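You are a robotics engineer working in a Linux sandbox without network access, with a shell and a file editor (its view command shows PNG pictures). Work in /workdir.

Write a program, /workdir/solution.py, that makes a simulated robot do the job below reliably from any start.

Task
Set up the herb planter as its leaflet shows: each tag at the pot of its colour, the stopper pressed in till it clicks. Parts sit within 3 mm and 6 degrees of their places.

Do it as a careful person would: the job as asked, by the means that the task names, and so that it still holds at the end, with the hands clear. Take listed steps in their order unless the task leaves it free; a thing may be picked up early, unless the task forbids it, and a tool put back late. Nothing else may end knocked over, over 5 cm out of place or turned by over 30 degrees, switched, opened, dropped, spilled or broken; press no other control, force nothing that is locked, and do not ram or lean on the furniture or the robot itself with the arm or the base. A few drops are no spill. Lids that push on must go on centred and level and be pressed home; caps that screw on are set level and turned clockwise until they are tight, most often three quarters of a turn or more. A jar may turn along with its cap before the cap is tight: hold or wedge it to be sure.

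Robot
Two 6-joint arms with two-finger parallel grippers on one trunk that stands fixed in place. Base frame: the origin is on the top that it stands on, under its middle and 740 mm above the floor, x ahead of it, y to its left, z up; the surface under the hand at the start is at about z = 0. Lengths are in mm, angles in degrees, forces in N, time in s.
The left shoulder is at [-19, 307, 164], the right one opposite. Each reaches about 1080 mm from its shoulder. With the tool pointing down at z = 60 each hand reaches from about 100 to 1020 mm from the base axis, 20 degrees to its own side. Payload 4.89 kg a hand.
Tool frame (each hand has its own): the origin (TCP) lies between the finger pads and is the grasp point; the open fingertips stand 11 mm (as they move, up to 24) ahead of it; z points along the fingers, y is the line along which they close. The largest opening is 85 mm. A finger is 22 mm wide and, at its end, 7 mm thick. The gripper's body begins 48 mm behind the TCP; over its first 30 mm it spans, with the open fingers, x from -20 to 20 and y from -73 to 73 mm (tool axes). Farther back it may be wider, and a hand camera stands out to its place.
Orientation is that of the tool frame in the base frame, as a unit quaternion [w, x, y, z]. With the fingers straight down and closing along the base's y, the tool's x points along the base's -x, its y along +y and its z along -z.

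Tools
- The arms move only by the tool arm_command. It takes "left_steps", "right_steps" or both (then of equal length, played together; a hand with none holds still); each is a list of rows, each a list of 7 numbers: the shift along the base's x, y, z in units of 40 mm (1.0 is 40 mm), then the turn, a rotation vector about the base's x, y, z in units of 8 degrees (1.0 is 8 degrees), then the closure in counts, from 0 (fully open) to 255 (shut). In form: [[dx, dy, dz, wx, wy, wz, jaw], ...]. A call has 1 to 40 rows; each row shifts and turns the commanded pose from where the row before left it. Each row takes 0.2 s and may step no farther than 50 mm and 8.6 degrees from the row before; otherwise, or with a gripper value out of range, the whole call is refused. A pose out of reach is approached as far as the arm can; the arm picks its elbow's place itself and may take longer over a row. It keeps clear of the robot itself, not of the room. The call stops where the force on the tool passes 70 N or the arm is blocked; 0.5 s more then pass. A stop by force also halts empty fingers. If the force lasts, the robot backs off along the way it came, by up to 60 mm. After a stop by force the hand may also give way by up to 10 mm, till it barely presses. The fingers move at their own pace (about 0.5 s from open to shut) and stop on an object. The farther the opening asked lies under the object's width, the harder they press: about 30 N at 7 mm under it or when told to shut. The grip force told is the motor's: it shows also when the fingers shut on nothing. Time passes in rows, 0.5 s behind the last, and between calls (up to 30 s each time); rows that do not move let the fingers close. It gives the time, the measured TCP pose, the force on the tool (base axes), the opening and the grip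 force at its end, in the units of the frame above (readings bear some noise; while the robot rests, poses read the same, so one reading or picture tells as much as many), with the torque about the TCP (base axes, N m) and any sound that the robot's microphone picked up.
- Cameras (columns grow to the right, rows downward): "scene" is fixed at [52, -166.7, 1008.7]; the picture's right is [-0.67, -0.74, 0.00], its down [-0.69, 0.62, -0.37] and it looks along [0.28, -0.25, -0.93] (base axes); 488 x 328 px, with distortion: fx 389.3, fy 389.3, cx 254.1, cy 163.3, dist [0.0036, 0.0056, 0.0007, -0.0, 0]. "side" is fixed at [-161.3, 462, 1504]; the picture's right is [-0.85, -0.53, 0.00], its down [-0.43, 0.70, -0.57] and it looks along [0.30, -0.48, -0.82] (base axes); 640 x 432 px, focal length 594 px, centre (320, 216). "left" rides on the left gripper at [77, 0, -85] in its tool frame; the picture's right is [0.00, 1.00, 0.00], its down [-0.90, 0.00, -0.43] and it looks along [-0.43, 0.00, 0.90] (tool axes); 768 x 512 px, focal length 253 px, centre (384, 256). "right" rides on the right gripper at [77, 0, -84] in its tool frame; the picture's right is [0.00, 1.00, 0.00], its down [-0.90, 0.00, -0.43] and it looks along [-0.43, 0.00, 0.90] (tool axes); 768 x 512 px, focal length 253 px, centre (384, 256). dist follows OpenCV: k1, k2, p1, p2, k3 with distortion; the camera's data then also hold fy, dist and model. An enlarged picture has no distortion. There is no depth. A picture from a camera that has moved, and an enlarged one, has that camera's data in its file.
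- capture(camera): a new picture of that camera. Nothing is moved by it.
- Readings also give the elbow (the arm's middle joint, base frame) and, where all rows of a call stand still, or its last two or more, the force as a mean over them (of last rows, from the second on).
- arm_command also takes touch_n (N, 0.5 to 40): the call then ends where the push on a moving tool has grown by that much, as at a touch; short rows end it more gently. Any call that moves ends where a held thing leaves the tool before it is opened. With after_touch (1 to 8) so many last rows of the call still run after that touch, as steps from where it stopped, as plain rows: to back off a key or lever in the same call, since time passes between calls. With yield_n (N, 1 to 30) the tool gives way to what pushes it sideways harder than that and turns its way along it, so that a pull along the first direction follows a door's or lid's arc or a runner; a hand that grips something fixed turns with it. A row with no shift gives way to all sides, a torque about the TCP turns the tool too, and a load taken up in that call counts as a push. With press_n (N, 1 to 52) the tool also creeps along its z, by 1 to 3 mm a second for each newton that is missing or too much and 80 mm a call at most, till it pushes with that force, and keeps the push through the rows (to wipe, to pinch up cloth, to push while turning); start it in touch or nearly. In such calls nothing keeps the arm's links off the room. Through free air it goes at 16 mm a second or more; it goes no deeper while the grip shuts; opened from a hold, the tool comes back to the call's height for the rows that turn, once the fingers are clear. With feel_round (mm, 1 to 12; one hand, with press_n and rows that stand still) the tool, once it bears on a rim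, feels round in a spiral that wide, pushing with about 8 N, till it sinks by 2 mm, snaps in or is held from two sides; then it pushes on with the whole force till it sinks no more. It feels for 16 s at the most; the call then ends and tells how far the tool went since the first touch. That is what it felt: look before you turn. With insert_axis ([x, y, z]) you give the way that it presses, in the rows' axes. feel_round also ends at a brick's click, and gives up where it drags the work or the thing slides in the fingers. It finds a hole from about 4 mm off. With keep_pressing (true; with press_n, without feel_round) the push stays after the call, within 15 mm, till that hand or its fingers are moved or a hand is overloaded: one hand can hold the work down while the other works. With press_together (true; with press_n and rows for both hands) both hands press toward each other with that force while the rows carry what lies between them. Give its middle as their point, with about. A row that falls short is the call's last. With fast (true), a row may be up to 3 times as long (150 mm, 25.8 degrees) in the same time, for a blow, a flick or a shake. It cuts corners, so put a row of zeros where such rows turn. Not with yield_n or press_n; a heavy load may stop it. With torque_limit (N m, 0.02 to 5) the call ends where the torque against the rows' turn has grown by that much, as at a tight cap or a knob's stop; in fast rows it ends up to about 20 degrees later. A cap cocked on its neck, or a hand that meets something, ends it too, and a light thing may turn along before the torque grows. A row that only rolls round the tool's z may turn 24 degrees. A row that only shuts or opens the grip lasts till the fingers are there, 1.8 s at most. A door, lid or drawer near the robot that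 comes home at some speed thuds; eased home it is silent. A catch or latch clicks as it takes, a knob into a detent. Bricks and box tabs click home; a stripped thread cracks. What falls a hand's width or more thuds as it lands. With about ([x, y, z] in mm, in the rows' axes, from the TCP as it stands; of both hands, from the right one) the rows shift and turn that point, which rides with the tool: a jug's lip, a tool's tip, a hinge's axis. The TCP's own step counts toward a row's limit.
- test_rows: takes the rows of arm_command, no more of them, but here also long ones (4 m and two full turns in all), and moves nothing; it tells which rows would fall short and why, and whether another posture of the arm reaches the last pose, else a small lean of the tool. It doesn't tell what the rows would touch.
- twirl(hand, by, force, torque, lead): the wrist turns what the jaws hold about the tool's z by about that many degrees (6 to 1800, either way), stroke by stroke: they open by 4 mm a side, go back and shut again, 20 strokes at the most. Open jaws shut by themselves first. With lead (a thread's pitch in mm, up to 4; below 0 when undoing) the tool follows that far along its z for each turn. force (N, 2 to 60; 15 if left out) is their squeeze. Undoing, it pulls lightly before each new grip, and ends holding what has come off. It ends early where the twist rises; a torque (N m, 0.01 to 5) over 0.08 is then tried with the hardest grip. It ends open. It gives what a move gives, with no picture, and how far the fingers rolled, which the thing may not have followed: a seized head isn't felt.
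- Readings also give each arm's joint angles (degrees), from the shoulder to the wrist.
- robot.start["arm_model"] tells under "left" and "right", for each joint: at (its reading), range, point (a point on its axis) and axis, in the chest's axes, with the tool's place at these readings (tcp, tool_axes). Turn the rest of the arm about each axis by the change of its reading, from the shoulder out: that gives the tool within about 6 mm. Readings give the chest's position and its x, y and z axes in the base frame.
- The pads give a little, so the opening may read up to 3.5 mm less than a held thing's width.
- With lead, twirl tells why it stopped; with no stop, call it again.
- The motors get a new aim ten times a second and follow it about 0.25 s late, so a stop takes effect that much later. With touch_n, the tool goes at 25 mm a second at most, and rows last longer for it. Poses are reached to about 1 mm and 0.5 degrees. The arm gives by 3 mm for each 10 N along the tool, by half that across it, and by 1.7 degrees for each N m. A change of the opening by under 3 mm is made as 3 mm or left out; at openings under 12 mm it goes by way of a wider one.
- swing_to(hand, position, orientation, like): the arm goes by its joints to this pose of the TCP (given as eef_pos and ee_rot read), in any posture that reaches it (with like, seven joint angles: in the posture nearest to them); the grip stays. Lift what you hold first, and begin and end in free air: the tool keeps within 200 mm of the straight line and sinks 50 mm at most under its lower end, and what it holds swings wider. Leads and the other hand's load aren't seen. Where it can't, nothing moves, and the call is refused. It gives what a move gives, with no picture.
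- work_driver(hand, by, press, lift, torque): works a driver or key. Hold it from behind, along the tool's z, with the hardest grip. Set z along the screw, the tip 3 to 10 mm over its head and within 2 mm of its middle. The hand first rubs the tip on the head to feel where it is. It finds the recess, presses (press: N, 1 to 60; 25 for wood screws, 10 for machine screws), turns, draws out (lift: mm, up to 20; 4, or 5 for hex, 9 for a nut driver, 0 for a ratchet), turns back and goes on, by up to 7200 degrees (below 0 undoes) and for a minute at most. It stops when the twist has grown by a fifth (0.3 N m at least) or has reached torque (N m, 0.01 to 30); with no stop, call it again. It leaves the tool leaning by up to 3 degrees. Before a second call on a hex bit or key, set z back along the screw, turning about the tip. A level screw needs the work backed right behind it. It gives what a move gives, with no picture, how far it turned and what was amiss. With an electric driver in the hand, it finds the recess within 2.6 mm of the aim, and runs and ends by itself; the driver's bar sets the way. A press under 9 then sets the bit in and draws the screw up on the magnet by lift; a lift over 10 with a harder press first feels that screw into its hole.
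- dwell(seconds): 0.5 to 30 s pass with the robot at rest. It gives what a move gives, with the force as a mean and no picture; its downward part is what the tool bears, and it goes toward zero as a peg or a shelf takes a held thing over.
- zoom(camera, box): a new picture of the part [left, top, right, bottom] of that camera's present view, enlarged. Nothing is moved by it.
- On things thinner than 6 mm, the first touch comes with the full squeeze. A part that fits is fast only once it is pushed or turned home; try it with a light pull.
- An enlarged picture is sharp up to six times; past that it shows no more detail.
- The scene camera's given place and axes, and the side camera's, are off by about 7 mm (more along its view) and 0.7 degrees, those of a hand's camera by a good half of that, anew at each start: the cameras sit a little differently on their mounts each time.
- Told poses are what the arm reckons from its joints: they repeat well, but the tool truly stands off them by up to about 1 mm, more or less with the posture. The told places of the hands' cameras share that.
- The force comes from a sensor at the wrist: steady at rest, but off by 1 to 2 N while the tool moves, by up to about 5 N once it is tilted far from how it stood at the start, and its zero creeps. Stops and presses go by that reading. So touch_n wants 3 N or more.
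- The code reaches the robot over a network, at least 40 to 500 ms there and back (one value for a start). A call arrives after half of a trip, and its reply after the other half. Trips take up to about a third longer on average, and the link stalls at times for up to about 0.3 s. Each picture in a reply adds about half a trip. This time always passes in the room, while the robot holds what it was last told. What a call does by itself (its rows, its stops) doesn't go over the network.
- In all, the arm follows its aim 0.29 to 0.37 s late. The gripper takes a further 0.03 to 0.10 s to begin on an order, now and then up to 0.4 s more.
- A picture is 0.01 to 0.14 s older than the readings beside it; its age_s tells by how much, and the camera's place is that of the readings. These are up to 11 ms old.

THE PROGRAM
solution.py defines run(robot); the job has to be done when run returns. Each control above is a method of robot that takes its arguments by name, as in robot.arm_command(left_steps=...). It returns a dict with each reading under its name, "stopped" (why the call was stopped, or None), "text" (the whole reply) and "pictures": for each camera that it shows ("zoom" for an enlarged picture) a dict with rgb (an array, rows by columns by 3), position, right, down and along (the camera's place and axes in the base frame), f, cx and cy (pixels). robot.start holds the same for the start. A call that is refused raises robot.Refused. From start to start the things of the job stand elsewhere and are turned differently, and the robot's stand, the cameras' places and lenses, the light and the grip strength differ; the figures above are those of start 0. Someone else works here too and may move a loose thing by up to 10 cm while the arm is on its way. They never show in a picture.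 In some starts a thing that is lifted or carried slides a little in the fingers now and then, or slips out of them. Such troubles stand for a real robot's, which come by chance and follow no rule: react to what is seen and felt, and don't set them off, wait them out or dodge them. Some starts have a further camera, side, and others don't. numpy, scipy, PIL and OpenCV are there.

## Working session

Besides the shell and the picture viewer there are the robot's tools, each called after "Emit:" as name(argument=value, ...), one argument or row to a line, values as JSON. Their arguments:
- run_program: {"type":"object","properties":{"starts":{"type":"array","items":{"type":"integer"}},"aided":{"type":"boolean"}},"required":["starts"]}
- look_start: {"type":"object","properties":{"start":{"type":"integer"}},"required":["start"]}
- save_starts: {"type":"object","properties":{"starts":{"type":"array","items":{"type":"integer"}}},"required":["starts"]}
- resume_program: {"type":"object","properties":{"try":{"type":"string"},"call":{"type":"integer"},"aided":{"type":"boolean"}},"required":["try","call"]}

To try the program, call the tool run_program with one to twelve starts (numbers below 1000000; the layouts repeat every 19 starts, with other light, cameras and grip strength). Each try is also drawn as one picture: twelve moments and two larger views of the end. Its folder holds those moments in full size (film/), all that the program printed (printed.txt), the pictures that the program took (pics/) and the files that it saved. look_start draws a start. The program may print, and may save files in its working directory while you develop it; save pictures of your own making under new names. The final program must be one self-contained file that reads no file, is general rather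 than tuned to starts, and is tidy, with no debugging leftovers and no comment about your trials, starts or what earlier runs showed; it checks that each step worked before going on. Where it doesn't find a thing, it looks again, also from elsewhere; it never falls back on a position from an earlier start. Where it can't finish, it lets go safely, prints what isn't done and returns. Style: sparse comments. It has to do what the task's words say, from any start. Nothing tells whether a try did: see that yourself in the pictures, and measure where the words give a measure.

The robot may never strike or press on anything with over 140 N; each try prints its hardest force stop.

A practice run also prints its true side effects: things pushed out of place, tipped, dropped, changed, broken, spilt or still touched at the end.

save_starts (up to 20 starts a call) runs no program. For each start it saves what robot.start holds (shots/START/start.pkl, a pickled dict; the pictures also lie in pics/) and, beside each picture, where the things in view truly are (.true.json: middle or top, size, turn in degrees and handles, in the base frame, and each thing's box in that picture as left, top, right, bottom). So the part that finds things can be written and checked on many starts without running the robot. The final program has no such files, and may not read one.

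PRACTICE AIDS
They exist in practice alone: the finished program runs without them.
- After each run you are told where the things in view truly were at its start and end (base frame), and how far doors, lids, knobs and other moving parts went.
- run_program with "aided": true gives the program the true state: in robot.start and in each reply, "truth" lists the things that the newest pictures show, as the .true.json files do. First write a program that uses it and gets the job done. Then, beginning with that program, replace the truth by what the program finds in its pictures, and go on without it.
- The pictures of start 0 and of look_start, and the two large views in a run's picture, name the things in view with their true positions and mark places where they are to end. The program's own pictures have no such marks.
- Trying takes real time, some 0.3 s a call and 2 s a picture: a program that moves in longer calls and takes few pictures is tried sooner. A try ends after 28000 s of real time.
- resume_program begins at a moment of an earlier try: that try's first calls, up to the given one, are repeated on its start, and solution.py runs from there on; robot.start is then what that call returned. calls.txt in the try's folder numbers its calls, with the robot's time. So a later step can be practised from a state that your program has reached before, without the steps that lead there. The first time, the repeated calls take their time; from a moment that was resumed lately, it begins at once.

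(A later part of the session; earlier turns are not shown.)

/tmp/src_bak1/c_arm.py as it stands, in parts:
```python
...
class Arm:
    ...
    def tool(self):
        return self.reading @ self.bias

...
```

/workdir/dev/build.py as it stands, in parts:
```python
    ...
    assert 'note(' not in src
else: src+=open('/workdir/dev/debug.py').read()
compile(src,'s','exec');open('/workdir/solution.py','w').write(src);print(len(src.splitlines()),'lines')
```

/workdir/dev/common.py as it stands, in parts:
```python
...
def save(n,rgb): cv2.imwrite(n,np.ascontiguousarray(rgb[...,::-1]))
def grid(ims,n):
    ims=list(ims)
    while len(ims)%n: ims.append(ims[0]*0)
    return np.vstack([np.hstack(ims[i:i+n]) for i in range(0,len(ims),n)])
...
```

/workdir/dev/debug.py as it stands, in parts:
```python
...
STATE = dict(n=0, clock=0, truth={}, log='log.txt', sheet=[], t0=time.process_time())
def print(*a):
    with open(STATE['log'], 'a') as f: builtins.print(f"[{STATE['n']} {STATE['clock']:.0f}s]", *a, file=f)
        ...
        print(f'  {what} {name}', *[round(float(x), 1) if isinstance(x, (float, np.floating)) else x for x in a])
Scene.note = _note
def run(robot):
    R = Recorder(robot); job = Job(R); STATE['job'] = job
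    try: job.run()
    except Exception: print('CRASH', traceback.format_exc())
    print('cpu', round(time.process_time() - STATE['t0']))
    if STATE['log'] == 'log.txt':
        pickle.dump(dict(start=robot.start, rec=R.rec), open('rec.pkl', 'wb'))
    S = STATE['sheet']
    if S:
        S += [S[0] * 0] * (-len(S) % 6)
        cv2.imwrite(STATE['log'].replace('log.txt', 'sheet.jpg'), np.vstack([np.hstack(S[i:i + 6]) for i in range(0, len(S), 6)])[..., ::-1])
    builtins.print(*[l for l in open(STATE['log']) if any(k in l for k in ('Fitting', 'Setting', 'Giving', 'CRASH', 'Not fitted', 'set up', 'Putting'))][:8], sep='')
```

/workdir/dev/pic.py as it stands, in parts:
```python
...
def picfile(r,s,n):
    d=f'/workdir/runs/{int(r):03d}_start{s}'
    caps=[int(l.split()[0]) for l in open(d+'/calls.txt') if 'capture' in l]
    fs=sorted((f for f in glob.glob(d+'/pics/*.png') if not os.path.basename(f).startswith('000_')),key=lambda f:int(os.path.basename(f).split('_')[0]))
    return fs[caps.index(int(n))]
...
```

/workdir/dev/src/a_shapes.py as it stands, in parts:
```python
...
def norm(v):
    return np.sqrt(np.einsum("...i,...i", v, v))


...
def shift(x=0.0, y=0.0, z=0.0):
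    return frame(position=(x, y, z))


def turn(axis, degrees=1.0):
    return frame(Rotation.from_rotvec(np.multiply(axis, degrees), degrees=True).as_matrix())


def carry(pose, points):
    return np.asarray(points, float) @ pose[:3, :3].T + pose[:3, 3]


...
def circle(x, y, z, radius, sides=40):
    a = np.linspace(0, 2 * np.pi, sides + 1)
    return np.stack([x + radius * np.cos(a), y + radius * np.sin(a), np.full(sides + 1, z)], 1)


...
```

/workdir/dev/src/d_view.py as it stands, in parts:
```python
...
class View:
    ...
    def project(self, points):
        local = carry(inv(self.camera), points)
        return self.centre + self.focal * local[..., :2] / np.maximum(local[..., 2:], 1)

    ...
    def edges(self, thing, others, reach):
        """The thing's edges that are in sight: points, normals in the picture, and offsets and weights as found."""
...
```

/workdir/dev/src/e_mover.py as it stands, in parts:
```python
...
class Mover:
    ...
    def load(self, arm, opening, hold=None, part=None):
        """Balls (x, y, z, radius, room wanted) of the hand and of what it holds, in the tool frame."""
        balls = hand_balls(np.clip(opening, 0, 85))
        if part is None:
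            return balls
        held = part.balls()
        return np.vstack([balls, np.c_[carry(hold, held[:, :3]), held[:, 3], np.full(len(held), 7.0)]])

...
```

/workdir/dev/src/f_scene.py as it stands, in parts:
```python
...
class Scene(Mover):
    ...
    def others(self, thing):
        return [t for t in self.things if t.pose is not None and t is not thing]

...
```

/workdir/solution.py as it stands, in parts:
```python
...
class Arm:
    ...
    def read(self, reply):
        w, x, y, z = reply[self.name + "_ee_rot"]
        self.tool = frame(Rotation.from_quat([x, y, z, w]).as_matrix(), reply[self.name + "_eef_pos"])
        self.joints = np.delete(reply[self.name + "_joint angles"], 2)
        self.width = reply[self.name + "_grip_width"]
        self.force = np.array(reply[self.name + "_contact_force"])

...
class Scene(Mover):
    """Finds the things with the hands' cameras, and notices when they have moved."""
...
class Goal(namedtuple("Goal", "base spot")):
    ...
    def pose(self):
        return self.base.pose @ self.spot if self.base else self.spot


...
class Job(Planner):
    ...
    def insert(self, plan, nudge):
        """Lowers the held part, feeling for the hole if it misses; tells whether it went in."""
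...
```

View /workdir/runs/018_start41/sheet.jpg

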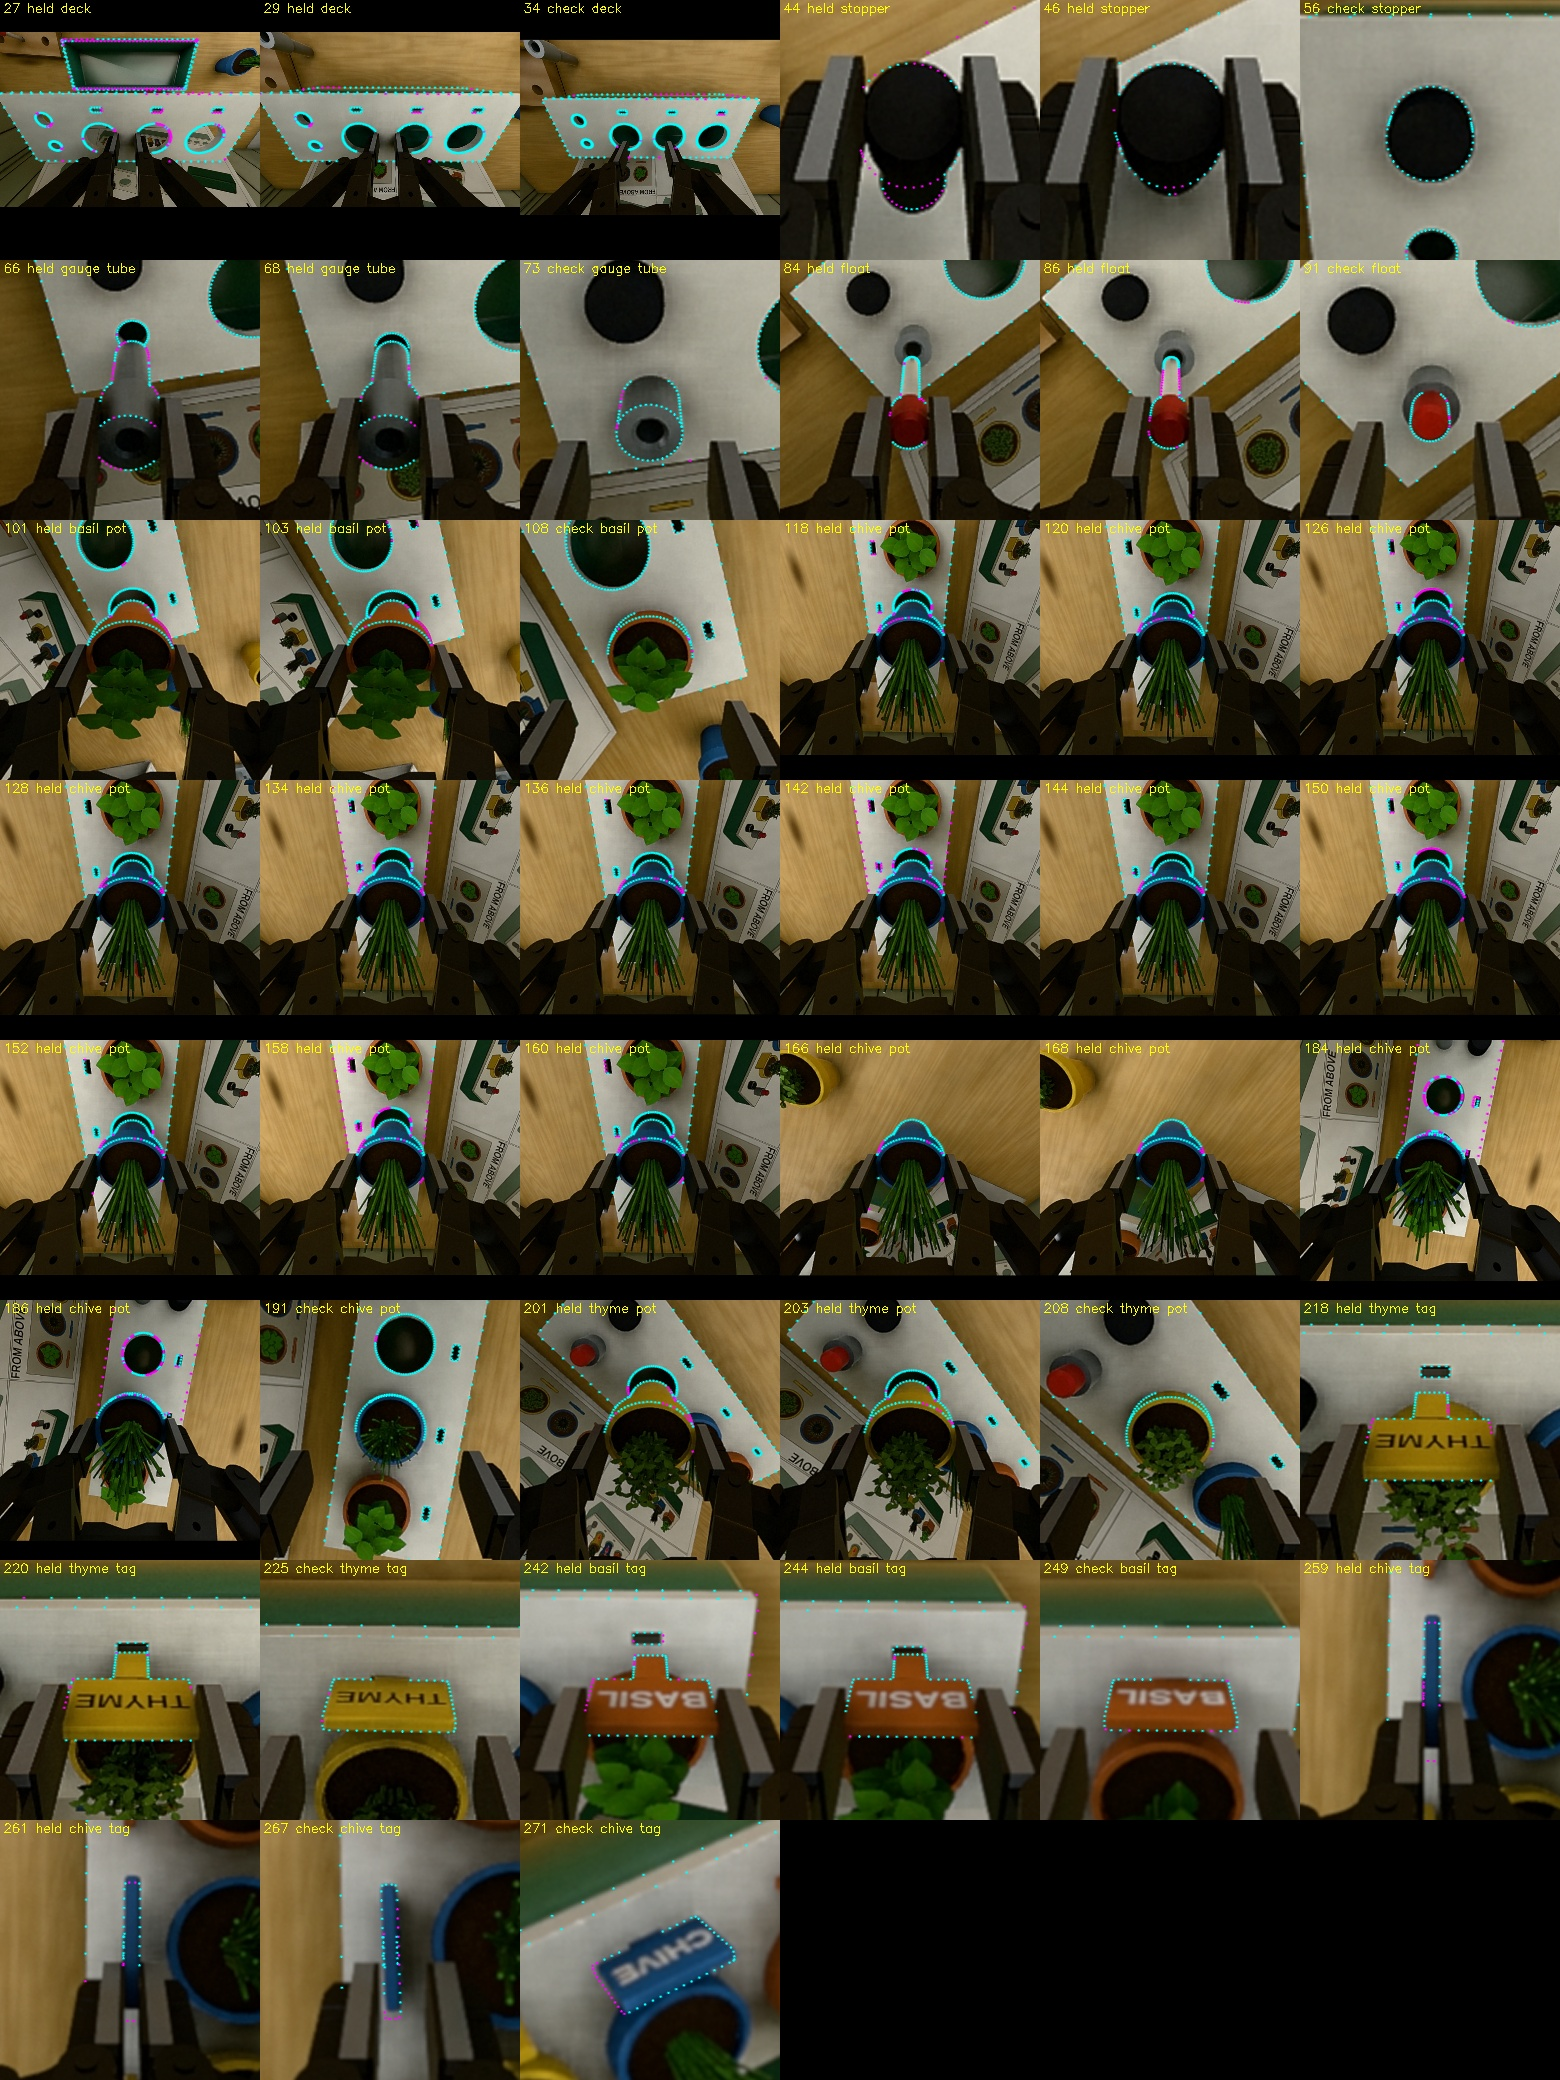

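```bash
cd /workdir && cat > dev/tr.py <<'E'
import sys,pickle
run,start,names=int(sys.argv[1]),sys.argv[2],sys.argv[3:]
R=pickle.load(open(f'/workdir/runs/{run:03d}_start{start}/rec.pkl','rb'))
last=None
for i,(n,k,r) in enumerate(R['rec'],1):
    if isinstance(r,dict) and r.get('truth'):
        T=r['truth'];T=T['things'] if isinstance(T,dict) else T
        cur={t['name']:(t['centre'],t['yaw'],t['tilt']) for t in T if any(x in t['name'] for x in names)}
        if cur!=last and cur: print(i,n,cur)
        last=cur or last
E
python dev/tr.py 18 41 tank "planter deck" | tail -32 | cut -c1-200; ls runs/018_start41 | head -20; cat dev/mock.py | head -60
```

```text
1 arm_command {'planter deck': ([179.0, -168.0, 9.0], 63.0, 0), 'planter tank': ([433.0, -160.0, 34.0], -90.0, 0)}
2 arm_command {'planter deck': ([179.0, -168.0, 9.0], 63.0, 0)}
6 arm_command {'planter deck': ([179.0, -168.0, 9.0], 63.0, 0), 'planter tank': ([433.0, -160.0, 34.0], -90.0, 0)}
24 arm_command {'planter deck': ([179.0, -167.0, 9.0], 63.0, 0), 'planter tank': ([433.0, -160.0, 34.0], -90.0, 0)}
25 arm_command {'planter deck': ([179.0, -168.0, 27.0], 63.0, 0), 'planter tank': ([433.0, -160.0, 34.0], -90.0, 0)}
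26 arm_command {'planter deck': ([523.0, -159.0, 199.0], -90.0, 0), 'planter tank': ([433.0, -160.0, 34.0], -90.0, 0)}
28 arm_command {'planter deck': ([433.0, -159.0, 84.0], -90.0, 0), 'planter tank': ([433.0, -160.0, 34.0], -90.0, 0)}
30 arm_command {'planter deck': ([433.0, -161.0, 80.0], -90.0, 0), 'planter tank': ([433.0, -160.0, 34.0], -90.0, 0)}
31 arm_command {'planter deck': ([433.0, -160.0, 70.0], -90.0, 0), 'planter tank': ([433.0, -160.0, 34.0], -90.0, 0)}
51 arm_command {'planter deck': ([434.0, -160.0, 70.0], -90.0, 0), 'planter tank': ([433.0, -160.0, 34.0], -90.0, 0)}
93 arm_command {'planter deck': ([434.0, -160.0, 70.0], -90.0, 0)}
100 arm_command {'planter deck': ([434.0, -160.0, 70.0], -90.0, 0), 'planter tank': ([433.0, -160.0, 34.0], -90.0, 0)}
105 arm_command {'planter deck': ([433.0, -160.0, 70.0], -90.0, 0), 'planter tank': ([433.0, -160.0, 34.0], -90.0, 0)}
122 arm_command {'planter deck': ([433.0, -161.0, 70.0], -90.0, 0), 'planter tank': ([433.0, -160.0, 34.0], -90.0, 0)}
123 arm_command {'planter deck': ([433.0, -160.0, 70.0], -90.0, 0), 'planter tank': ([432.0, -161.0, 34.0], -90.0, 0)}
130 arm_command {'planter deck': ([433.0, -161.0, 70.0], -90.0, 0), 'planter tank': ([432.0, -161.0, 34.0], -90.0, 0)}
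131 arm_command {'planter deck': ([433.0, -160.0, 70.0], -90.0, 0), 'planter tank': ([432.0, -160.0, 34.0], -90.0, 0)}
132 arm_command {'planter deck': ([432.0, -160.0, 70.0], -90.0, 0), 'planter tank': ([432.0, -160.0, 34.0], -90.0, 0)}
138 arm_command {'planter deck': ([433.0, -160.0, 70.0], -90.0, 0), 'planter tank': ([432.0, -160.0, 34.0], -90.0, 0)}
139 arm_command {'planter deck': ([431.0, -160.0, 70.0], -90.0, 0), 'planter tank': ([432.0, -160.0, 34.0], -90.0, 0)}
146 arm_command {'planter deck': ([431.0, -161.0, 70.0], -90.0, 0), 'planter tank': ([432.0, -160.0, 34.0], -90.0, 0)}
147 arm_command {'planter deck': ([432.0, -160.0, 70.0], -90.0, 0), 'planter tank': ([432.0, -160.0, 34.0], -90.0, 0)}
155 arm_command {'planter deck': ([432.0, -160.0, 70.0], -90.0, 0), 'planter tank': ([432.0, -161.0, 34.0], -90.0, 0)}
162 arm_command {'planter deck': ([432.0, -161.0, 70.0], -90.0, 0), 'planter tank': ([432.0, -161.0, 34.0], -90.0, 0)}
163 arm_command {'planter deck': ([430.0, -162.0, 70.0], -89.0, 0), 'planter tank': ([431.0, -161.0, 34.0], -89.0, 0)}
164 arm_command {'planter deck': ([430.0, -161.0, 70.0], -89.0, 0), 'planter tank': ([430.0, -161.0, 34.0], -89.0, 0)}
193 arm_command {'planter deck': ([430.0, -161.0, 70.0], -89.0, 0)}
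200 arm_command {'planter deck': ([430.0, -161.0, 70.0], -89.0, 0), 'planter tank': ([430.0, -161.0, 34.0], -89.0, 0)}
226 arm_command {'planter deck': ([430.0, -161.0, 70.0], -89.0, 0)}
227 arm_command {'planter deck': ([430.0, -161.0, 70.0], -89.0, 0), 'planter tank': ([430.0, -161.0, 34.0], -89.0, 0)}
264 arm_command {'planter deck': ([431.0, -161.0, 70.0], -89.0, 0), 'planter tank': ([430.0, -160.0, 34.0], -89.0, 0)}
272 arm_command {'planter deck': ([431.0, -161.0, 70.0], -89.0, 0)}
calls.txt
film
film.png
log.txt
pics
printed.txt
rec.pkl
sheet.jpg
solution.py
import sys; sys.path.insert(0,'/workdir/dev')
from common import *
from scipy.spatial.transform import Rotation
class Mock:
    class Refused(Exception): pass
    def __init__(s,start,G):
        s.start=dict(load_start(start)); s.T=list(truth(start).values()); s.start['truth']=s.T; s.G=G
        s.r={k:v for k,v in s.start.items() if k!='pictures'}
        s.arms={n:G['Arm'](n,s.start) for n in ('left','right')}; s.nrows=0; s.calls=0
    def arm_command(s,**k):
        s.calls+=1
        for n,a in s.arms.items():
            for row in k.get(n+'_steps',[]):
                s.nrows+=1
                assert np.linalg.norm(row[:3])*40<=50 and np.linalg.norm(row[3:6])*8<=8.6,row
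                T=a.tool; T[:3,3]+=np.array(row[:3])*40; T[:3,:3]=Rotation.from_rotvec(np.array(row[3:6])*8,degrees=True).as_matrix()@T[:3,:3]
                q=a.inverse(T)[0]
                if np.isnan(q[0]): print('mock: unreachable',T[:3,3]);continue
                if np.abs(q-a.joints).max()>30: print('mock: jump',q,a.joints)
                a.joints=q; a.width=85.1-row[6]/3
            x,y,z,w=Rotation.from_matrix(a.tool[:3,:3]).as_quat()
            s.r.update({n+'_eef_pos':a.tool[:3,3].copy(),n+'_ee_rot':[w,x,y,z],n+'_joint angles':np.insert(a.joints,2,0),n+'_grip_width':a.width})
        return dict(s.r)
    def capture(s,camera): return dict(pictures={camera:None},truth=s.T)
```

```bash
cd /workdir && ls runs/018_start41/pics | head; ls runs/018_start41/pics | wc -l; cat dev/pic.py; cat dev/common.py; du -sh runs; df -h . | tail -1
```

```text
000_left.json
000_left.png
000_right.json
000_right.png
000_scene.json
000_scene.png
000_side.json
000_side.png
004_right.json
004_right.png
170
import sys,glob,cv2,numpy as np,os
def picfile(r,s,n):
    d=f'/workdir/runs/{int(r):03d}_start{s}'
    caps=[int(l.split()[0]) for l in open(d+'/calls.txt') if 'capture' in l]
    fs=sorted((f for f in glob.glob(d+'/pics/*.png') if not os.path.basename(f).startswith('000_')),key=lambda f:int(os.path.basename(f).split('_')[0]))
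    return fs[caps.index(int(n))]
if __name__=='__main__':
    ims=[]
    for a in sys.argv[1:]:
        im=cv2.imread(picfile(*a.split(':')));im=np.clip(im*(130/np.percentile(im,80)),0,255).astype(np.uint8) if np.percentile(im,80)<130 else im
        cv2.putText(im,a,(5,20),0,.7,(0,255,255),2);ims.append(cv2.resize(im,(600,400),interpolation=cv2.INTER_AREA) if len(sys.argv)>3 else im)
    n=min(3,len(ims)) if len(ims)!=4 else 2
    ims+=[ims[0]*0]*(-len(ims)%n)
    cv2.imwrite('/tmp/p.png',np.vstack([np.hstack(ims[i:i+n]) for i in range(0,len(ims),n)]))
import pickle,json,glob,os
import numpy as np, cv2
def load_start(s):
    return pickle.load(open(f'/workdir/shots/{s}/start.pkl','rb'))
def truth(s):
    T={}
    for f in glob.glob(f'/workdir/shots/{s}/pics/*.true.json'):
        for t in json.load(open(f))['things']: T[t['name']]=t
    return T
def load_pic(path):
    p=json.load(open(path[:-4]+'.json'))
    for k in ('position','right','down','along'): p[k]=np.array(p[k],float)
    p['rgb']=cv2.imread(path)[...,::-1].copy()
    return p
def proj(p,X):
    d=np.asarray(X,float)-p['position']
    z=d@p['along']
    return np.stack([p['cx']+p['f']*(d@p['right'])/z,p['cy']+p.get('fy',p['f'])*(d@p['down'])/z],-1)
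def ray(p,uv):
    uv=np.asarray(uv,float)
    return p['along']+((uv[...,0]-p['cx'])/p['f'])[...,None]*p['right']+((uv[...,1]-p['cy'])/p.get('fy',p['f']))[...,None]*p['down']
def onz(p,uv,z):
    r=ray(p,uv); return p['position']+r*((z-p['position'][2])/r[...,2])[...,None]
def warp(p,o,ex,ey,w,h):
    u,v=np.meshgrid(np.arange(w),np.arange(h))
    X=np.asarray(o,float)+u[...,None]*np.asarray(ex,float)+v[...,None]*np.asarray(ey,float)
    m=(proj(p,X)-0.5).astype(np.float32)
    return cv2.remap(p['rgb'],m[...,0],m[...,1],cv2.INTER_CUBIC)
def save(n,rgb): cv2.imwrite(n,np.ascontiguousarray(rgb[...,::-1]))
def grid(ims,n):
    ims=list(ims)
    while len(ims)%n: ims.append(ims[0]*0)
    return np.vstack([np.hstack(ims[i:i+n]) for i in range(0,len(ims),n)])
def pk(run,n): return pickle.load(open(glob.glob(f'/workdir/runs/{run:03d}_*/{n}.pkl')[0],'rb'))
def tri(obs):
    A=np.zeros((3,3));b=np.zeros(3)
    for o,d in obs:
        d=d/np.linalg.norm(d);M=np.eye(3)-np.outer(d,d);A+=M;b+=M@o
    X=np.linalg.solve(A,b)
    return np.round(X),[round(float(np.linalg.norm(np.cross(X-o,d/np.linalg.norm(d)))),1) for o,d in obs]
1.4G	runs
/dev/vda        252G  2.9G   79G   4% /
```

```bash
cd /workdir && python - <<'E'
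s=open('dev/debug.py').read()
s=s.replace("Scene.note = _note\n","""Scene.note = _note
SNAPS = []
def _vs(v): return dict(n=v.n, arm=v.arm.name, balls=v.balls, told=v.told, focal=v.focal, centre=v.centre)
def _hook(cls, kind, getpart, getviews):
    old = getattr(cls, kind)
    def new(self, *a):
        SNAPS.append(dict(kind=kind, part=getpart(a).name, views=[_vs(v) for v in getviews(a)], things=[(t.name, None if t.pose is None else t.pose.copy(), t.fitted) for t in self.things],
            arms=[dict(tool=m.tool, width=m.width, hold=m.hold, held=m.held and m.held.name, grip=m.grip and tuple(m.grip), mount=m.mount.pose, gain=m.gain, joints=m.joints) for m in self.arms], truth=dict(STATE['truth'])))
        return old(self, *a)
    setattr(cls, kind, new)
_hook(Job, 'sight_held', lambda a: a[0].held, lambda a: [a[1]])
_hook(Scene, 'track', lambda a: a[0], lambda a: [a[1]])
_hook(Job, 'inspect', lambda a: a[0], lambda a: a[1])
_look = Scene.look
def _look2(self, arm):
    v = _look(self, arm); v.n = STATE['n']; return v
Scene.look = _look2
""")
s=s.replace("    S = STATE['sheet']\n","    pickle.dump(SNAPS, open(STATE['log'].replace('log.txt', 'snaps.pkl'), 'wb'))\n    S = STATE['sheet']\n")
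open('dev/debug.py','w').write(s)
E
cat > dev/replay.py <<'E'
import sys,pickle,os,shutil; sys.path.insert(0,'/workdir/dev')
from common import *; from pic import picfile
run,start=int(sys.argv[1]),sys.argv[2]
d=f'/workdir/runs/{run:03d}_start{start}'
src=open(d+'/solution.py').read().split('\nimport pickle, time')[0]+open('/workdir/dev/debug.py').read()
G={'__name__':'sol'};exec(compile(src,'sol','exec'),G)
R=pickle.load(open(d+'/rec.pkl','rb'))
class Robot:
    class Refused(Exception):pass
    start=R['start'];i=0
    def __getattr__(s,name):
        def call(**k):
            n,k0,r=R['rec'][s.i];s.i+=1
            assert n==name,(s.i,n,name)
            r=dict(r)
            if n=='capture':
                c=k['camera'];r['pictures']={c:dict(r['pictures'][c],rgb=cv2.imread(picfile(run,start,s.i))[...,::-1].copy())}
            return r
        return call
G['STATE']['log']=d+'/re_log.txt'
G['run'](Robot());shutil.move(d+'/re_snaps.pkl',d+'/snaps.pkl');os.remove(d+'/re_log.txt')
E
cat > dev/cases.py <<'E'
import sys,pickle,glob,os; sys.path.insert(0,'/workdir/dev')
from common import *; from pic import picfile
def load():
    src=''.join(open(f).read() for f in sorted(glob.glob('/workdir/dev/src/*.py')))
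    G={'__name__':'sol'};exec(compile(src,'sol','exec'),G);return G
def cases(G,kind,want=lambda s:True,runs='*'):
    for f in sorted(glob.glob(f'/workdir/runs/{runs}_start*/snaps.pkl')):
        d=os.path.dirname(f);run,start=os.path.basename(d).split('_start')
        class R: pass
        R.start=pickle.load(open(d+'/rec.pkl','rb'))['start']
        job=G['Job'](R);base=list(job.things)
        for s in pickle.load(open(f,'rb')):
            s['id']=f"{int(run)}:{start}:{s['views'][0]['n']}"
            if s['kind']!=kind or not want(s): continue
            job.things=base; by={t.name:t for t in base}
            for n,p,fit in s['things']:
                if n in by: by[n].pose,by[n].fitted=(None if p is None else p.copy()),fit
            for m,a in zip(job.arms,s['arms']):
                m.tool,m.width,m.hold,m.held,m.grip,m.gain,m.joints=a['tool'],a['width'],a['hold'],by.get(a['held']),a['grip'] and G['Grip'](*a['grip']),a['gain'],a['joints'];m.mount.pose=a['mount']
            views=[]
            for v in s['views']:
                T=v['told'];pic=dict(rgb=cv2.imread(picfile(run,start,v['n']))[...,::-1].copy(),position=T[:3,3],right=T[:3,0],down=T[:3,1],along=T[:3,2],f=v['focal'],cx=v['centre'][0]+.5,cy=v['centre'][1]+.5)
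                views.append(G['View'](pic,job.arms[v['arm']=='left'],v['balls']))
            job.missed=set();job.last_seen={}
            t=s['truth'].get(s['part']);s['true']=t[0] if t else None
            yield s,job,by[s['part']],views
E
export OMP_NUM_THREADS=1; (python dev/replay.py 18 0; python dev/replay.py 18 40) & python dev/replay.py 18 41; wait; ls runs/018*/snaps.pkl
```

```text
[52 140s] Fitting the stopper: the right hand fell short: None
[194 447s] The planter is set up.

[52 149s] Fitting the stopper: the right hand fell short: None
[164 441s] Fitting the chive pot: the chive pot did not go in
[272 711s] The planter is set up.

[59 170s] Fitting the stopper: the left hand fell short: None
[218 552s] The planter is set up.

runs/018_start0/snaps.pkl
runs/018_start40/snaps.pkl
runs/018_start41/snaps.pkl
```

```bash
cd /workdir && cat > /tmp/t1.py <<'E'
import sys; sys.path.insert(0,'/workdir/dev')
from cases import *
np.set_printoptions(suppress=True,precision=2,linewidth=200)
G=load();globals().update({k:G[k] for k in ('fit','shift','turn','Z','carry','inv')})
for s,job,part,(view,) in cases(G,'sight_held'):
    arm=view.arm;start=arm.tool@arm.hold;spin=0.01 if part.solids[0].is_round else .5
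    axes=(start@turn(Z,arm.grip.spin))[:3,:3]
    dz=s['true']['centre'][2]-carry(start,part.middle)[2]
    out=[]
    for drop in (-3,0,2.5,5,7.5,10):
        part.pose=shift(z=-drop)@start
        sh=fit([view],{part:((0.2,0.4,0.3,0.4,0.2,spin),axes)},job.others(None),(4,3,2))[part]
        out.append(f"{sh:.2f}({carry(part.pose,part.middle)[2]-s['true']['centre'][2]:+.0f})")
    print(s['id'],part.name.ljust(10),f'{dz:+.1f}',*out)
E
OMP_NUM_THREADS=1 python /tmp/t1.py
```

```text
18:0:27 deck       +1.0 0.63(+1) 0.88(-1) 0.69(-2) 0.32(-6) 0.45(-9) 0.52(-10)
18:0:29 deck       +0.2 0.60(+1) 0.97(-1) 0.97(-1) 0.38(-4) 0.50(-9) 0.56(-10)
18:0:44 stopper    -0.3 0.57(+3) 0.62(+0) 0.55(-2) 0.47(-5) 0.51(-7) 0.38(-10)
18:0:46 stopper    +0.5 0.51(+2) 0.84(-0) 0.51(-3) 0.52(-5) 0.47(-8) 0.39(-10)
18:0:66 gauge tube +0.2 0.48(+3) 0.61(+0) 0.43(-3) 0.43(-5) 0.41(-8) 0.42(-10)
18:0:68 gauge tube +0.4 0.46(+3) 0.60(-0) 0.33(-3) 0.37(-5) 0.37(-8) 0.36(-10)
18:0:83 float      +0.4 0.51(+3) 0.83(-0) 0.59(-3) 0.53(-5) 0.53(-8) 0.50(-10)
18:0:85 float      +0.3 0.59(+3) 0.81(-0) 0.57(-3) 0.50(-5) 0.51(-8) 0.51(-10)
18:0:100 basil pot  +0.5 0.37(+2) 0.65(-1) 0.56(-3) 0.47(-5) 0.29(-8) 0.24(-11)
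18:0:102 basil pot  -0.3 0.56(+3) 0.77(+0) 0.65(-2) 0.45(-5) 0.33(-7) 0.29(-10)
18:0:117 chive pot  -0.5 0.80(+3) 0.73(+1) 0.67(-2) 0.49(-4) 0.42(-7) 0.47(-10)
18:0:119 chive pot  -0.6 0.74(+4) 0.77(+1) 0.74(-2) 0.46(-4) 0.31(-7) 0.44(-10)
18:0:134 thyme pot  +1.0 0.69(+2) 0.77(-1) 0.63(-3) 0.45(-6) 0.21(-8) 0.34(-11)
18:0:136 thyme pot  +0.2 0.60(+3) 0.74(-0) 0.74(-3) 0.48(-5) 0.49(-8) 0.40(-10)
18:0:151 thyme tag  +0.7 0.35(+2) 0.56(-0) 0.32(-3) 0.24(-6) 0.21(-8) 0.25(-11)
18:0:153 thyme tag  +0.4 0.23(+2) 0.50(-0) 0.33(-3) 0.16(-5) 0.24(-8) 0.28(-10)
18:0:169 basil tag  +0.1 0.43(+2) 0.46(+0) 0.34(-3) 0.15(-5) 0.24(-8) 0.16(-10)
18:0:171 basil tag  -0.0 0.37(+3) 0.67(-0) 0.35(-2) 0.36(-5) 0.39(-8) 0.28(-10)
18:0:186 chive tag  +0.4 0.20(+2) 0.66(-0) 0.63(-2) 0.34(-5) 0.39(-8) 0.28(-10)
18:0:188 chive tag  +0.4 0.37(+2) 0.65(-0) 0.68(-2) 0.19(-6) 0.38(-8) 0.32(-10)
18:40:27 deck       +0.3 0.40(+2) 0.82(-1) 0.80(-1) 0.46(-5) 0.46(-8) 0.54(-10)
18:40:29 deck       +0.4 0.75(+1) 0.88(-0) 0.77(-1) 0.51(-5) 0.54(-9) 0.59(-10)
18:40:51 stopper    -0.0 0.46(+3) 0.64(-0) 0.69(-2) 0.66(-5) 0.67(-7) 0.52(-10)
18:40:53 stopper    -0.2 0.91(+3) 0.90(+0) 0.79(-2) 0.61(-5) 0.50(-7) 0.51(-10)
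18:40:74 gauge tube +0.3 0.73(+3) 0.86(-0) 0.59(-3) 0.46(-5) 0.42(-8) 0.43(-10)
18:40:76 gauge tube +0.6 0.76(+2) 0.82(-1) 0.62(-3) 0.37(-6) 0.37(-8) 0.39(-11)
18:40:93 float      -0.5 0.60(+3) 0.79(+0) 0.61(-2) 0.49(-4) 0.52(-7) 0.49(-10)
18:40:95 float      -0.3 0.62(+3) 0.79(+0) 0.65(-2) 0.47(-5) 0.49(-7) 0.51(-10)
18:40:111 basil pot  +0.2 0.49(+3) 0.47(-0) 0.55(-3) 0.54(-5) 0.43(-8) 0.49(-10)
18:40:113 basil pot  -0.2 0.38(+3) 0.44(+0) 0.44(-2) 0.42(-5) 0.52(-7) 0.42(-10)
18:40:133 chive pot  +0.2 0.83(+3) 0.78(-0) 0.63(-2) 0.49(-5) 0.30(-8) 0.54(-10)
18:40:135 chive pot  +0.1 0.82(+3) 0.76(+0) 0.61(-2) 0.51(-5) 0.31(-7) 0.58(-10)
18:40:150 thyme pot  +0.3 0.77(+3) 0.71(-0) 0.72(-2) 0.39(-5) 0.40(-8) 0.60(-10)
18:40:152 thyme pot  +0.3 0.84(+2) 0.66(-0) 0.73(-3) 0.59(-5) 0.39(-8) 0.62(-11)
18:40:169 thyme tag  -0.5 0.41(+3) 0.86(+0) 0.92(-1) 0.49(-5) 0.32(-7) 0.29(-10)
18:40:171 thyme tag  +0.2 0.48(+3) 0.91(-0) 0.92(-2) 0.37(-5) 0.35(-8) 0.39(-10)
18:40:187 basil tag  +0.2 0.52(+2) 0.92(-0) 0.91(-2) 0.42(-5) 0.65(-8) 0.36(-10)
18:40:189 basil tag  +0.3 0.69(+2) 0.80(-0) 0.80(-3) 0.33(-5) 0.30(-8) 0.32(-10)
18:40:205 chive tag  +0.4 0.75(+3) 0.71(-0) 0.66(-3) 0.67(-5) 0.57(-8) 0.47(-10)
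18:40:207 chive tag  -0.1 0.74(+3) 0.70(+0) 0.61(-2) 0.67(-5) 0.62(-7) 0.45(-10)
18:41:27 deck       +0.9 0.59(+1) 0.79(-1) 0.62(-2) 0.47(-6) 0.44(-9) 0.50(-10)
18:41:29 deck       +0.4 0.57(+1) 0.92(-1) 0.93(-1) 0.50(-5) 0.53(-10) 0.54(-10)
18:41:44 stopper    +0.4 0.47(+3) 0.25(-0) 0.14(-3) 0.25(-5) 0.25(-8) 0.27(-10)
18:41:46 stopper    +0.1 0.53(+3) 0.75(-0) 0.55(-3) 0.43(-5) 0.46(-8) 0.38(-10)
18:41:66 gauge tube +0.1 0.48(+3) 0.56(-0) 0.47(-2) 0.43(-5) 0.45(-8) 0.44(-10)
18:41:68 gauge tube -0.5 0.52(+3) 0.77(+0) 0.65(-2) 0.48(-5) 0.46(-7) 0.43(-9)
18:41:84 float      +0.3 0.60(+3) 0.80(-0) 0.59(-3) 0.47(-5) 0.52(-8) 0.44(-10)
18:41:86 float      +0.3 0.19(+3) 0.43(-0) 0.45(-3) 0.32(-5) 0.26(-8) 0.34(-10)
18:41:101 basil pot  +0.2 0.30(+3) 0.69(-0) 0.54(-3) 0.54(-5) 0.44(-8) 0.31(-10)
18:41:103 basil pot  -0.0 0.42(+3) 0.75(+0) 0.61(-2) 0.39(-5) 0.33(-7) 0.30(-10)
18:41:118 chive pot  -5.1 0.47(+8) 0.71(+5) 0.81(+2) 0.79(+0) 0.51(-2) 0.39(-5)
18:41:120 chive pot  -4.8 0.52(+8) 0.75(+5) 0.84(+2) 0.82(+0) 0.47(-3) 0.35(-5)
18:41:126 chive pot  -4.7 0.52(+8) 0.66(+5) 0.85(+2) 0.82(+0) 0.49(-3) 0.31(-5)
18:41:128 chive pot  -4.2 0.72(+7) 0.72(+4) 0.90(+2) 0.62(-1) 0.34(-3) 0.35(-6)
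18:41:134 chive pot  -4.5 0.67(+7) 0.76(+4) 0.87(+2) 0.55(-0) 0.31(-3) 0.32(-6)
18:41:136 chive pot  -4.1 0.63(+7) 0.70(+4) 0.84(+2) 0.58(-1) 0.45(-3) 0.29(-6)
18:41:142 chive pot  -3.9 0.71(+7) 0.68(+4) 0.87(+2) 0.60(-1) 0.46(-3) 0.27(-6)
18:41:144 chive pot  -3.9 0.64(+7) 0.75(+4) 0.79(+2) 0.53(-1) 0.37(-4) 0.33(-6)
18:41:150 chive pot  -4.1 0.59(+7) 0.64(+4) 0.88(+2) 0.82(-0) 0.48(-3) 0.29(-6)
18:41:152 chive pot  -4.4 0.68(+7) 0.73(+4) 0.86(+2) 0.56(-0) 0.38(-3) 0.34(-6)
18:41:158 chive pot  -4.4 0.72(+7) 0.78(+4) 0.85(+2) 0.64(-0) 0.39(-3) 0.32(-6)
18:41:160 chive pot  -4.4 0.67(+7) 0.72(+4) 0.85(+2) 0.67(-0) 0.43(-3) 0.31(-6)
18:41:166 chive pot  -3.5 0.53(+6) 0.81(+3) 0.90(+1) 0.76(-1) 0.30(-4) 0.28(-7)
18:41:168 chive pot  -4.2 0.64(+7) 0.79(+4) 0.92(+2) 0.72(-0) 0.35(-3) 0.28(-6)
18:41:184 chive pot  -0.1 0.79(+3) 0.79(+0) 0.64(-2) 0.54(-5) 0.57(-7) 0.52(-10)
18:41:186 chive pot  +0.3 0.70(+3) 0.78(-0) 0.64(-3) 0.65(-5) 0.57(-8) 0.62(-10)
18:41:201 thyme pot  -0.8 0.56(+4) 0.71(+1) 0.72(-1) 0.43(-4) 0.32(-7) 0.34(-9)
18:41:203 thyme pot  -0.4 0.65(+3) 0.80(+1) 0.60(-2) 0.39(-4) 0.38(-7) 0.54(-10)
18:41:218 thyme tag  +0.1 0.40(+3) 0.78(-0) 0.79(-2) 0.46(-5) 0.39(-7) 0.38(-10)
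18:41:220 thyme tag  +0.3 0.58(+2) 0.84(-0) 0.81(-2) 0.47(-5) 0.35(-8) 0.32(-10)
18:41:242 basil tag  -3.4 0.32(+6) 0.37(+3) 0.71(+1) 0.73(-1) 0.53(-4) 0.22(-6)
18:41:244 basil tag  +0.4 0.29(+3) 0.68(-0) 0.78(-2) 0.41(-5) 0.44(-8) 0.33(-10)
18:41:259 chive tag  -1.7 0.63(+5) 0.51(+2) 0.52(-1) 0.49(-3) 0.55(-6) 0.56(-8)
18:41:261 chive tag  -1.3 0.73(+4) 0.73(+1) 0.72(-1) 0.73(-4) 0.72(-6) 0.64(-9)
```

```bash
cd /workdir && cat > /tmp/t2.py <<'E'
import sys; sys.path.insert(0,'/workdir/dev')
from cases import *
np.set_printoptions(suppress=True,precision=1,linewidth=200)
G=load();globals().update({k:G[k] for k in ('fit','shift','turn','Z','carry','inv','staying','resting')})
for s,job,part,(view,) in cases(G,'track'):
    known=part.pose;out=[]
    for fr,re in ((staying,(6,3,2)),(resting,(10,6,3,2)),(resting,(16,10,6,3,2))):
        part.pose=known
        sh=fit([view],{part:fr(part)},job.others(part),re)[part]
        out.append((sh,(part.centre-s['true']['centre'])[:2]))
        if out[0][0]>.75: break
    else: print(s['id'],part.name.ljust(10),*[f'{a:.2f} {b}' for a,b in out])
E
OMP_NUM_THREADS=1 python /tmp/t2.py
```

```text
18:0:76 float      0.66 [0.6 0.4] 0.79 [ 0.5 -0. ] 0.80 [ 0.5 -0. ]
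18:0:110 chive pot  0.70 [0.6 0.8] 0.84 [0.4 0. ] 0.85 [0.4 0. ]
18:0:144 thyme tag  0.60 [0.5 1.1] 0.66 [0.6 0.7] 0.66 [0.6 0.7]
18:0:147 thyme tag  0.57 [0.5 1.1] 0.58 [0.3 0.9] 0.58 [0.3 0.9]
18:0:162 basil tag  0.56 [0.8 1.1] 0.84 [0.5 0.4] 0.84 [0.5 0.4]
18:0:165 basil tag  0.56 [0.8 1. ] 0.58 [0.9 0.2] 0.58 [0.9 0.2]
18:0:179 chive tag  0.61 [0.8 2.4] 0.89 [0.6 1.5] 0.89 [0.6 1.4]
18:0:182 chive tag  0.64 [0.7 2.1] 0.84 [0.6 1.3] 0.84 [0.6 1.3]
18:40:44 stopper    0.43 [0.6 0. ] 0.65 [-0.2 -0.1] 0.65 [-0.2 -0.1]
18:40:47 stopper    0.60 [0.2 0. ] 0.60 [-0.1  0.1] 0.60 [-0.1  0.1]
18:40:74 deck       0.57 [0.8 1.1] 0.80 [1.7 2.2] 0.80 [1.7 2.2]
18:40:76 deck       0.56 [0.8 1.2] 0.80 [1.5 2. ] 0.80 [1.5 2. ]
18:40:89 float      0.68 [ 0.7 -0.4] 0.83 [ 0.1 -0.3] 0.83 [ 0.1 -0.3]
18:40:104 basil pot  0.53 [1.2 4.2] 0.45 [1.5 4.3] 0.54 [3.1 3.8]
18:40:107 basil pot  0.44 [1.4 4.2] 0.44 [1.9 4.3] 0.47 [2.  4.3]
18:40:126 chive pot  0.64 [1.2 1.5] 0.77 [1.  1.1] 0.77 [1.  1.1]
18:40:129 chive pot  0.71 [1.  1.1] 0.68 [0.9 1. ] 0.70 [0.9 1. ]
18:40:162 thyme tag  0.67 [1.2 0.2] 0.82 [0.9 0. ] 0.82 [0.9 0. ]
18:40:165 thyme tag  0.71 [1.1 0.1] 0.83 [ 0.9 -0.2] 0.82 [ 0.9 -0.2]
18:40:180 basil tag  0.56 [0.6 0.5] 0.68 [ 0.4 -0.4] 0.66 [ 0.3 -0.3]
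18:40:183 basil tag  0.59 [0.5 0.4] 0.76 [ 0.3 -0.1] 0.76 [ 0.3 -0.1]
18:40:198 chive tag  0.34 [0.9 1.5] 0.77 [-0.1  0.8] 0.77 [-0.1  0.8]
18:40:201 chive tag  0.70 [0.4 1.6] 0.89 [0.  0.8] 0.89 [0.  0.8]
18:41:94 basil pot  0.32 [-0.8  2.8] 0.53 [-0.4  4. ] 0.50 [-0.7  4.1]
18:41:97 basil pot  0.31 [-0.6  2.4] 0.44 [-0.4  4.1] 0.48 [-0.4  4.1]
18:41:111 chive pot  0.71 [0.3 1.1] 0.73 [0.2 0.8] 0.72 [0.2 0.8]
18:41:184 deck       0.44 [1.6 1.2] 0.96 [-0.8  0.7] 0.96 [-0.8  0.7]
18:41:186 deck       0.61 [0.6 1.1] 0.95 [-0.7  1. ] 0.94 [-0.7  1. ]
18:41:235 basil tag  0.66 [-0.1  1.5] 0.81 [-0.4  1.2] 0.81 [-0.4  1.2]
18:41:238 basil tag  0.59 [-0.3  1.5] 0.71 [-0.6  1.3] 0.73 [-0.6  1.3]
18:41:252 chive tag  0.64 [-0.2  1.7] 0.76 [-0.4 -0.2] 0.78 [-0.4 -0.2]
18:41:255 chive tag  0.68 [-0.1  1.6] 0.68 [-0.1  0.3] 0.68 [-0.1  0.3]
```

```bash
cd /workdir && cat >> dev/cases.py <<'E'
def crop(job,view,part,label='',size=380,k0=1.5):
    c=view.project(part.centre);h=int(np.clip(part.radius*view.focal/np.linalg.norm(part.centre-view.eye)*k0,50,380));k=size/2/h
    im=cv2.warpAffine(np.clip(view.image*1.3,0,255).astype(np.uint8),np.array([[k,0,-(c[0]-h)*k],[0,k,-(c[1]-h)*k]]),(size,size),flags=cv2.INTER_CUBIC)
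    P,N,o,w=view.edges(part,job.others(part),2)
    for p,oo,ww in zip(view.project(P),o,w):
        cv2.circle(im,tuple(np.int32((p-c+h)*k*16).tolist()),12,(0,255,255) if abs(oo)<.8 and ww[0]>.15*ww[1] else (255,0,255),-1,cv2.LINE_AA,4)
    cv2.putText(im,label,(3,12),0,.42,(255,255,0),1);return im
E
cat > /tmp/t3.py <<'E'
import sys; sys.path.insert(0,'/workdir/dev')
from cases import *
G=load();ims=[]
for s,job,part,(view,) in cases(G,'track',lambda s:s['id'] in sys.argv[1:]):
    part.pose[:2,3]+=(s['true']['centre']-part.centre)[:2]
    ims.append(crop(job,view,part,s['id'],k0=1.1))
save('/tmp/p.png',grid(ims,len(ims)))
E
OMP_NUM_THREADS=1 python /tmp/t3.py 18:40:104 18:40:107 18:41:94 18:41:97
```

```text
(no output)
```

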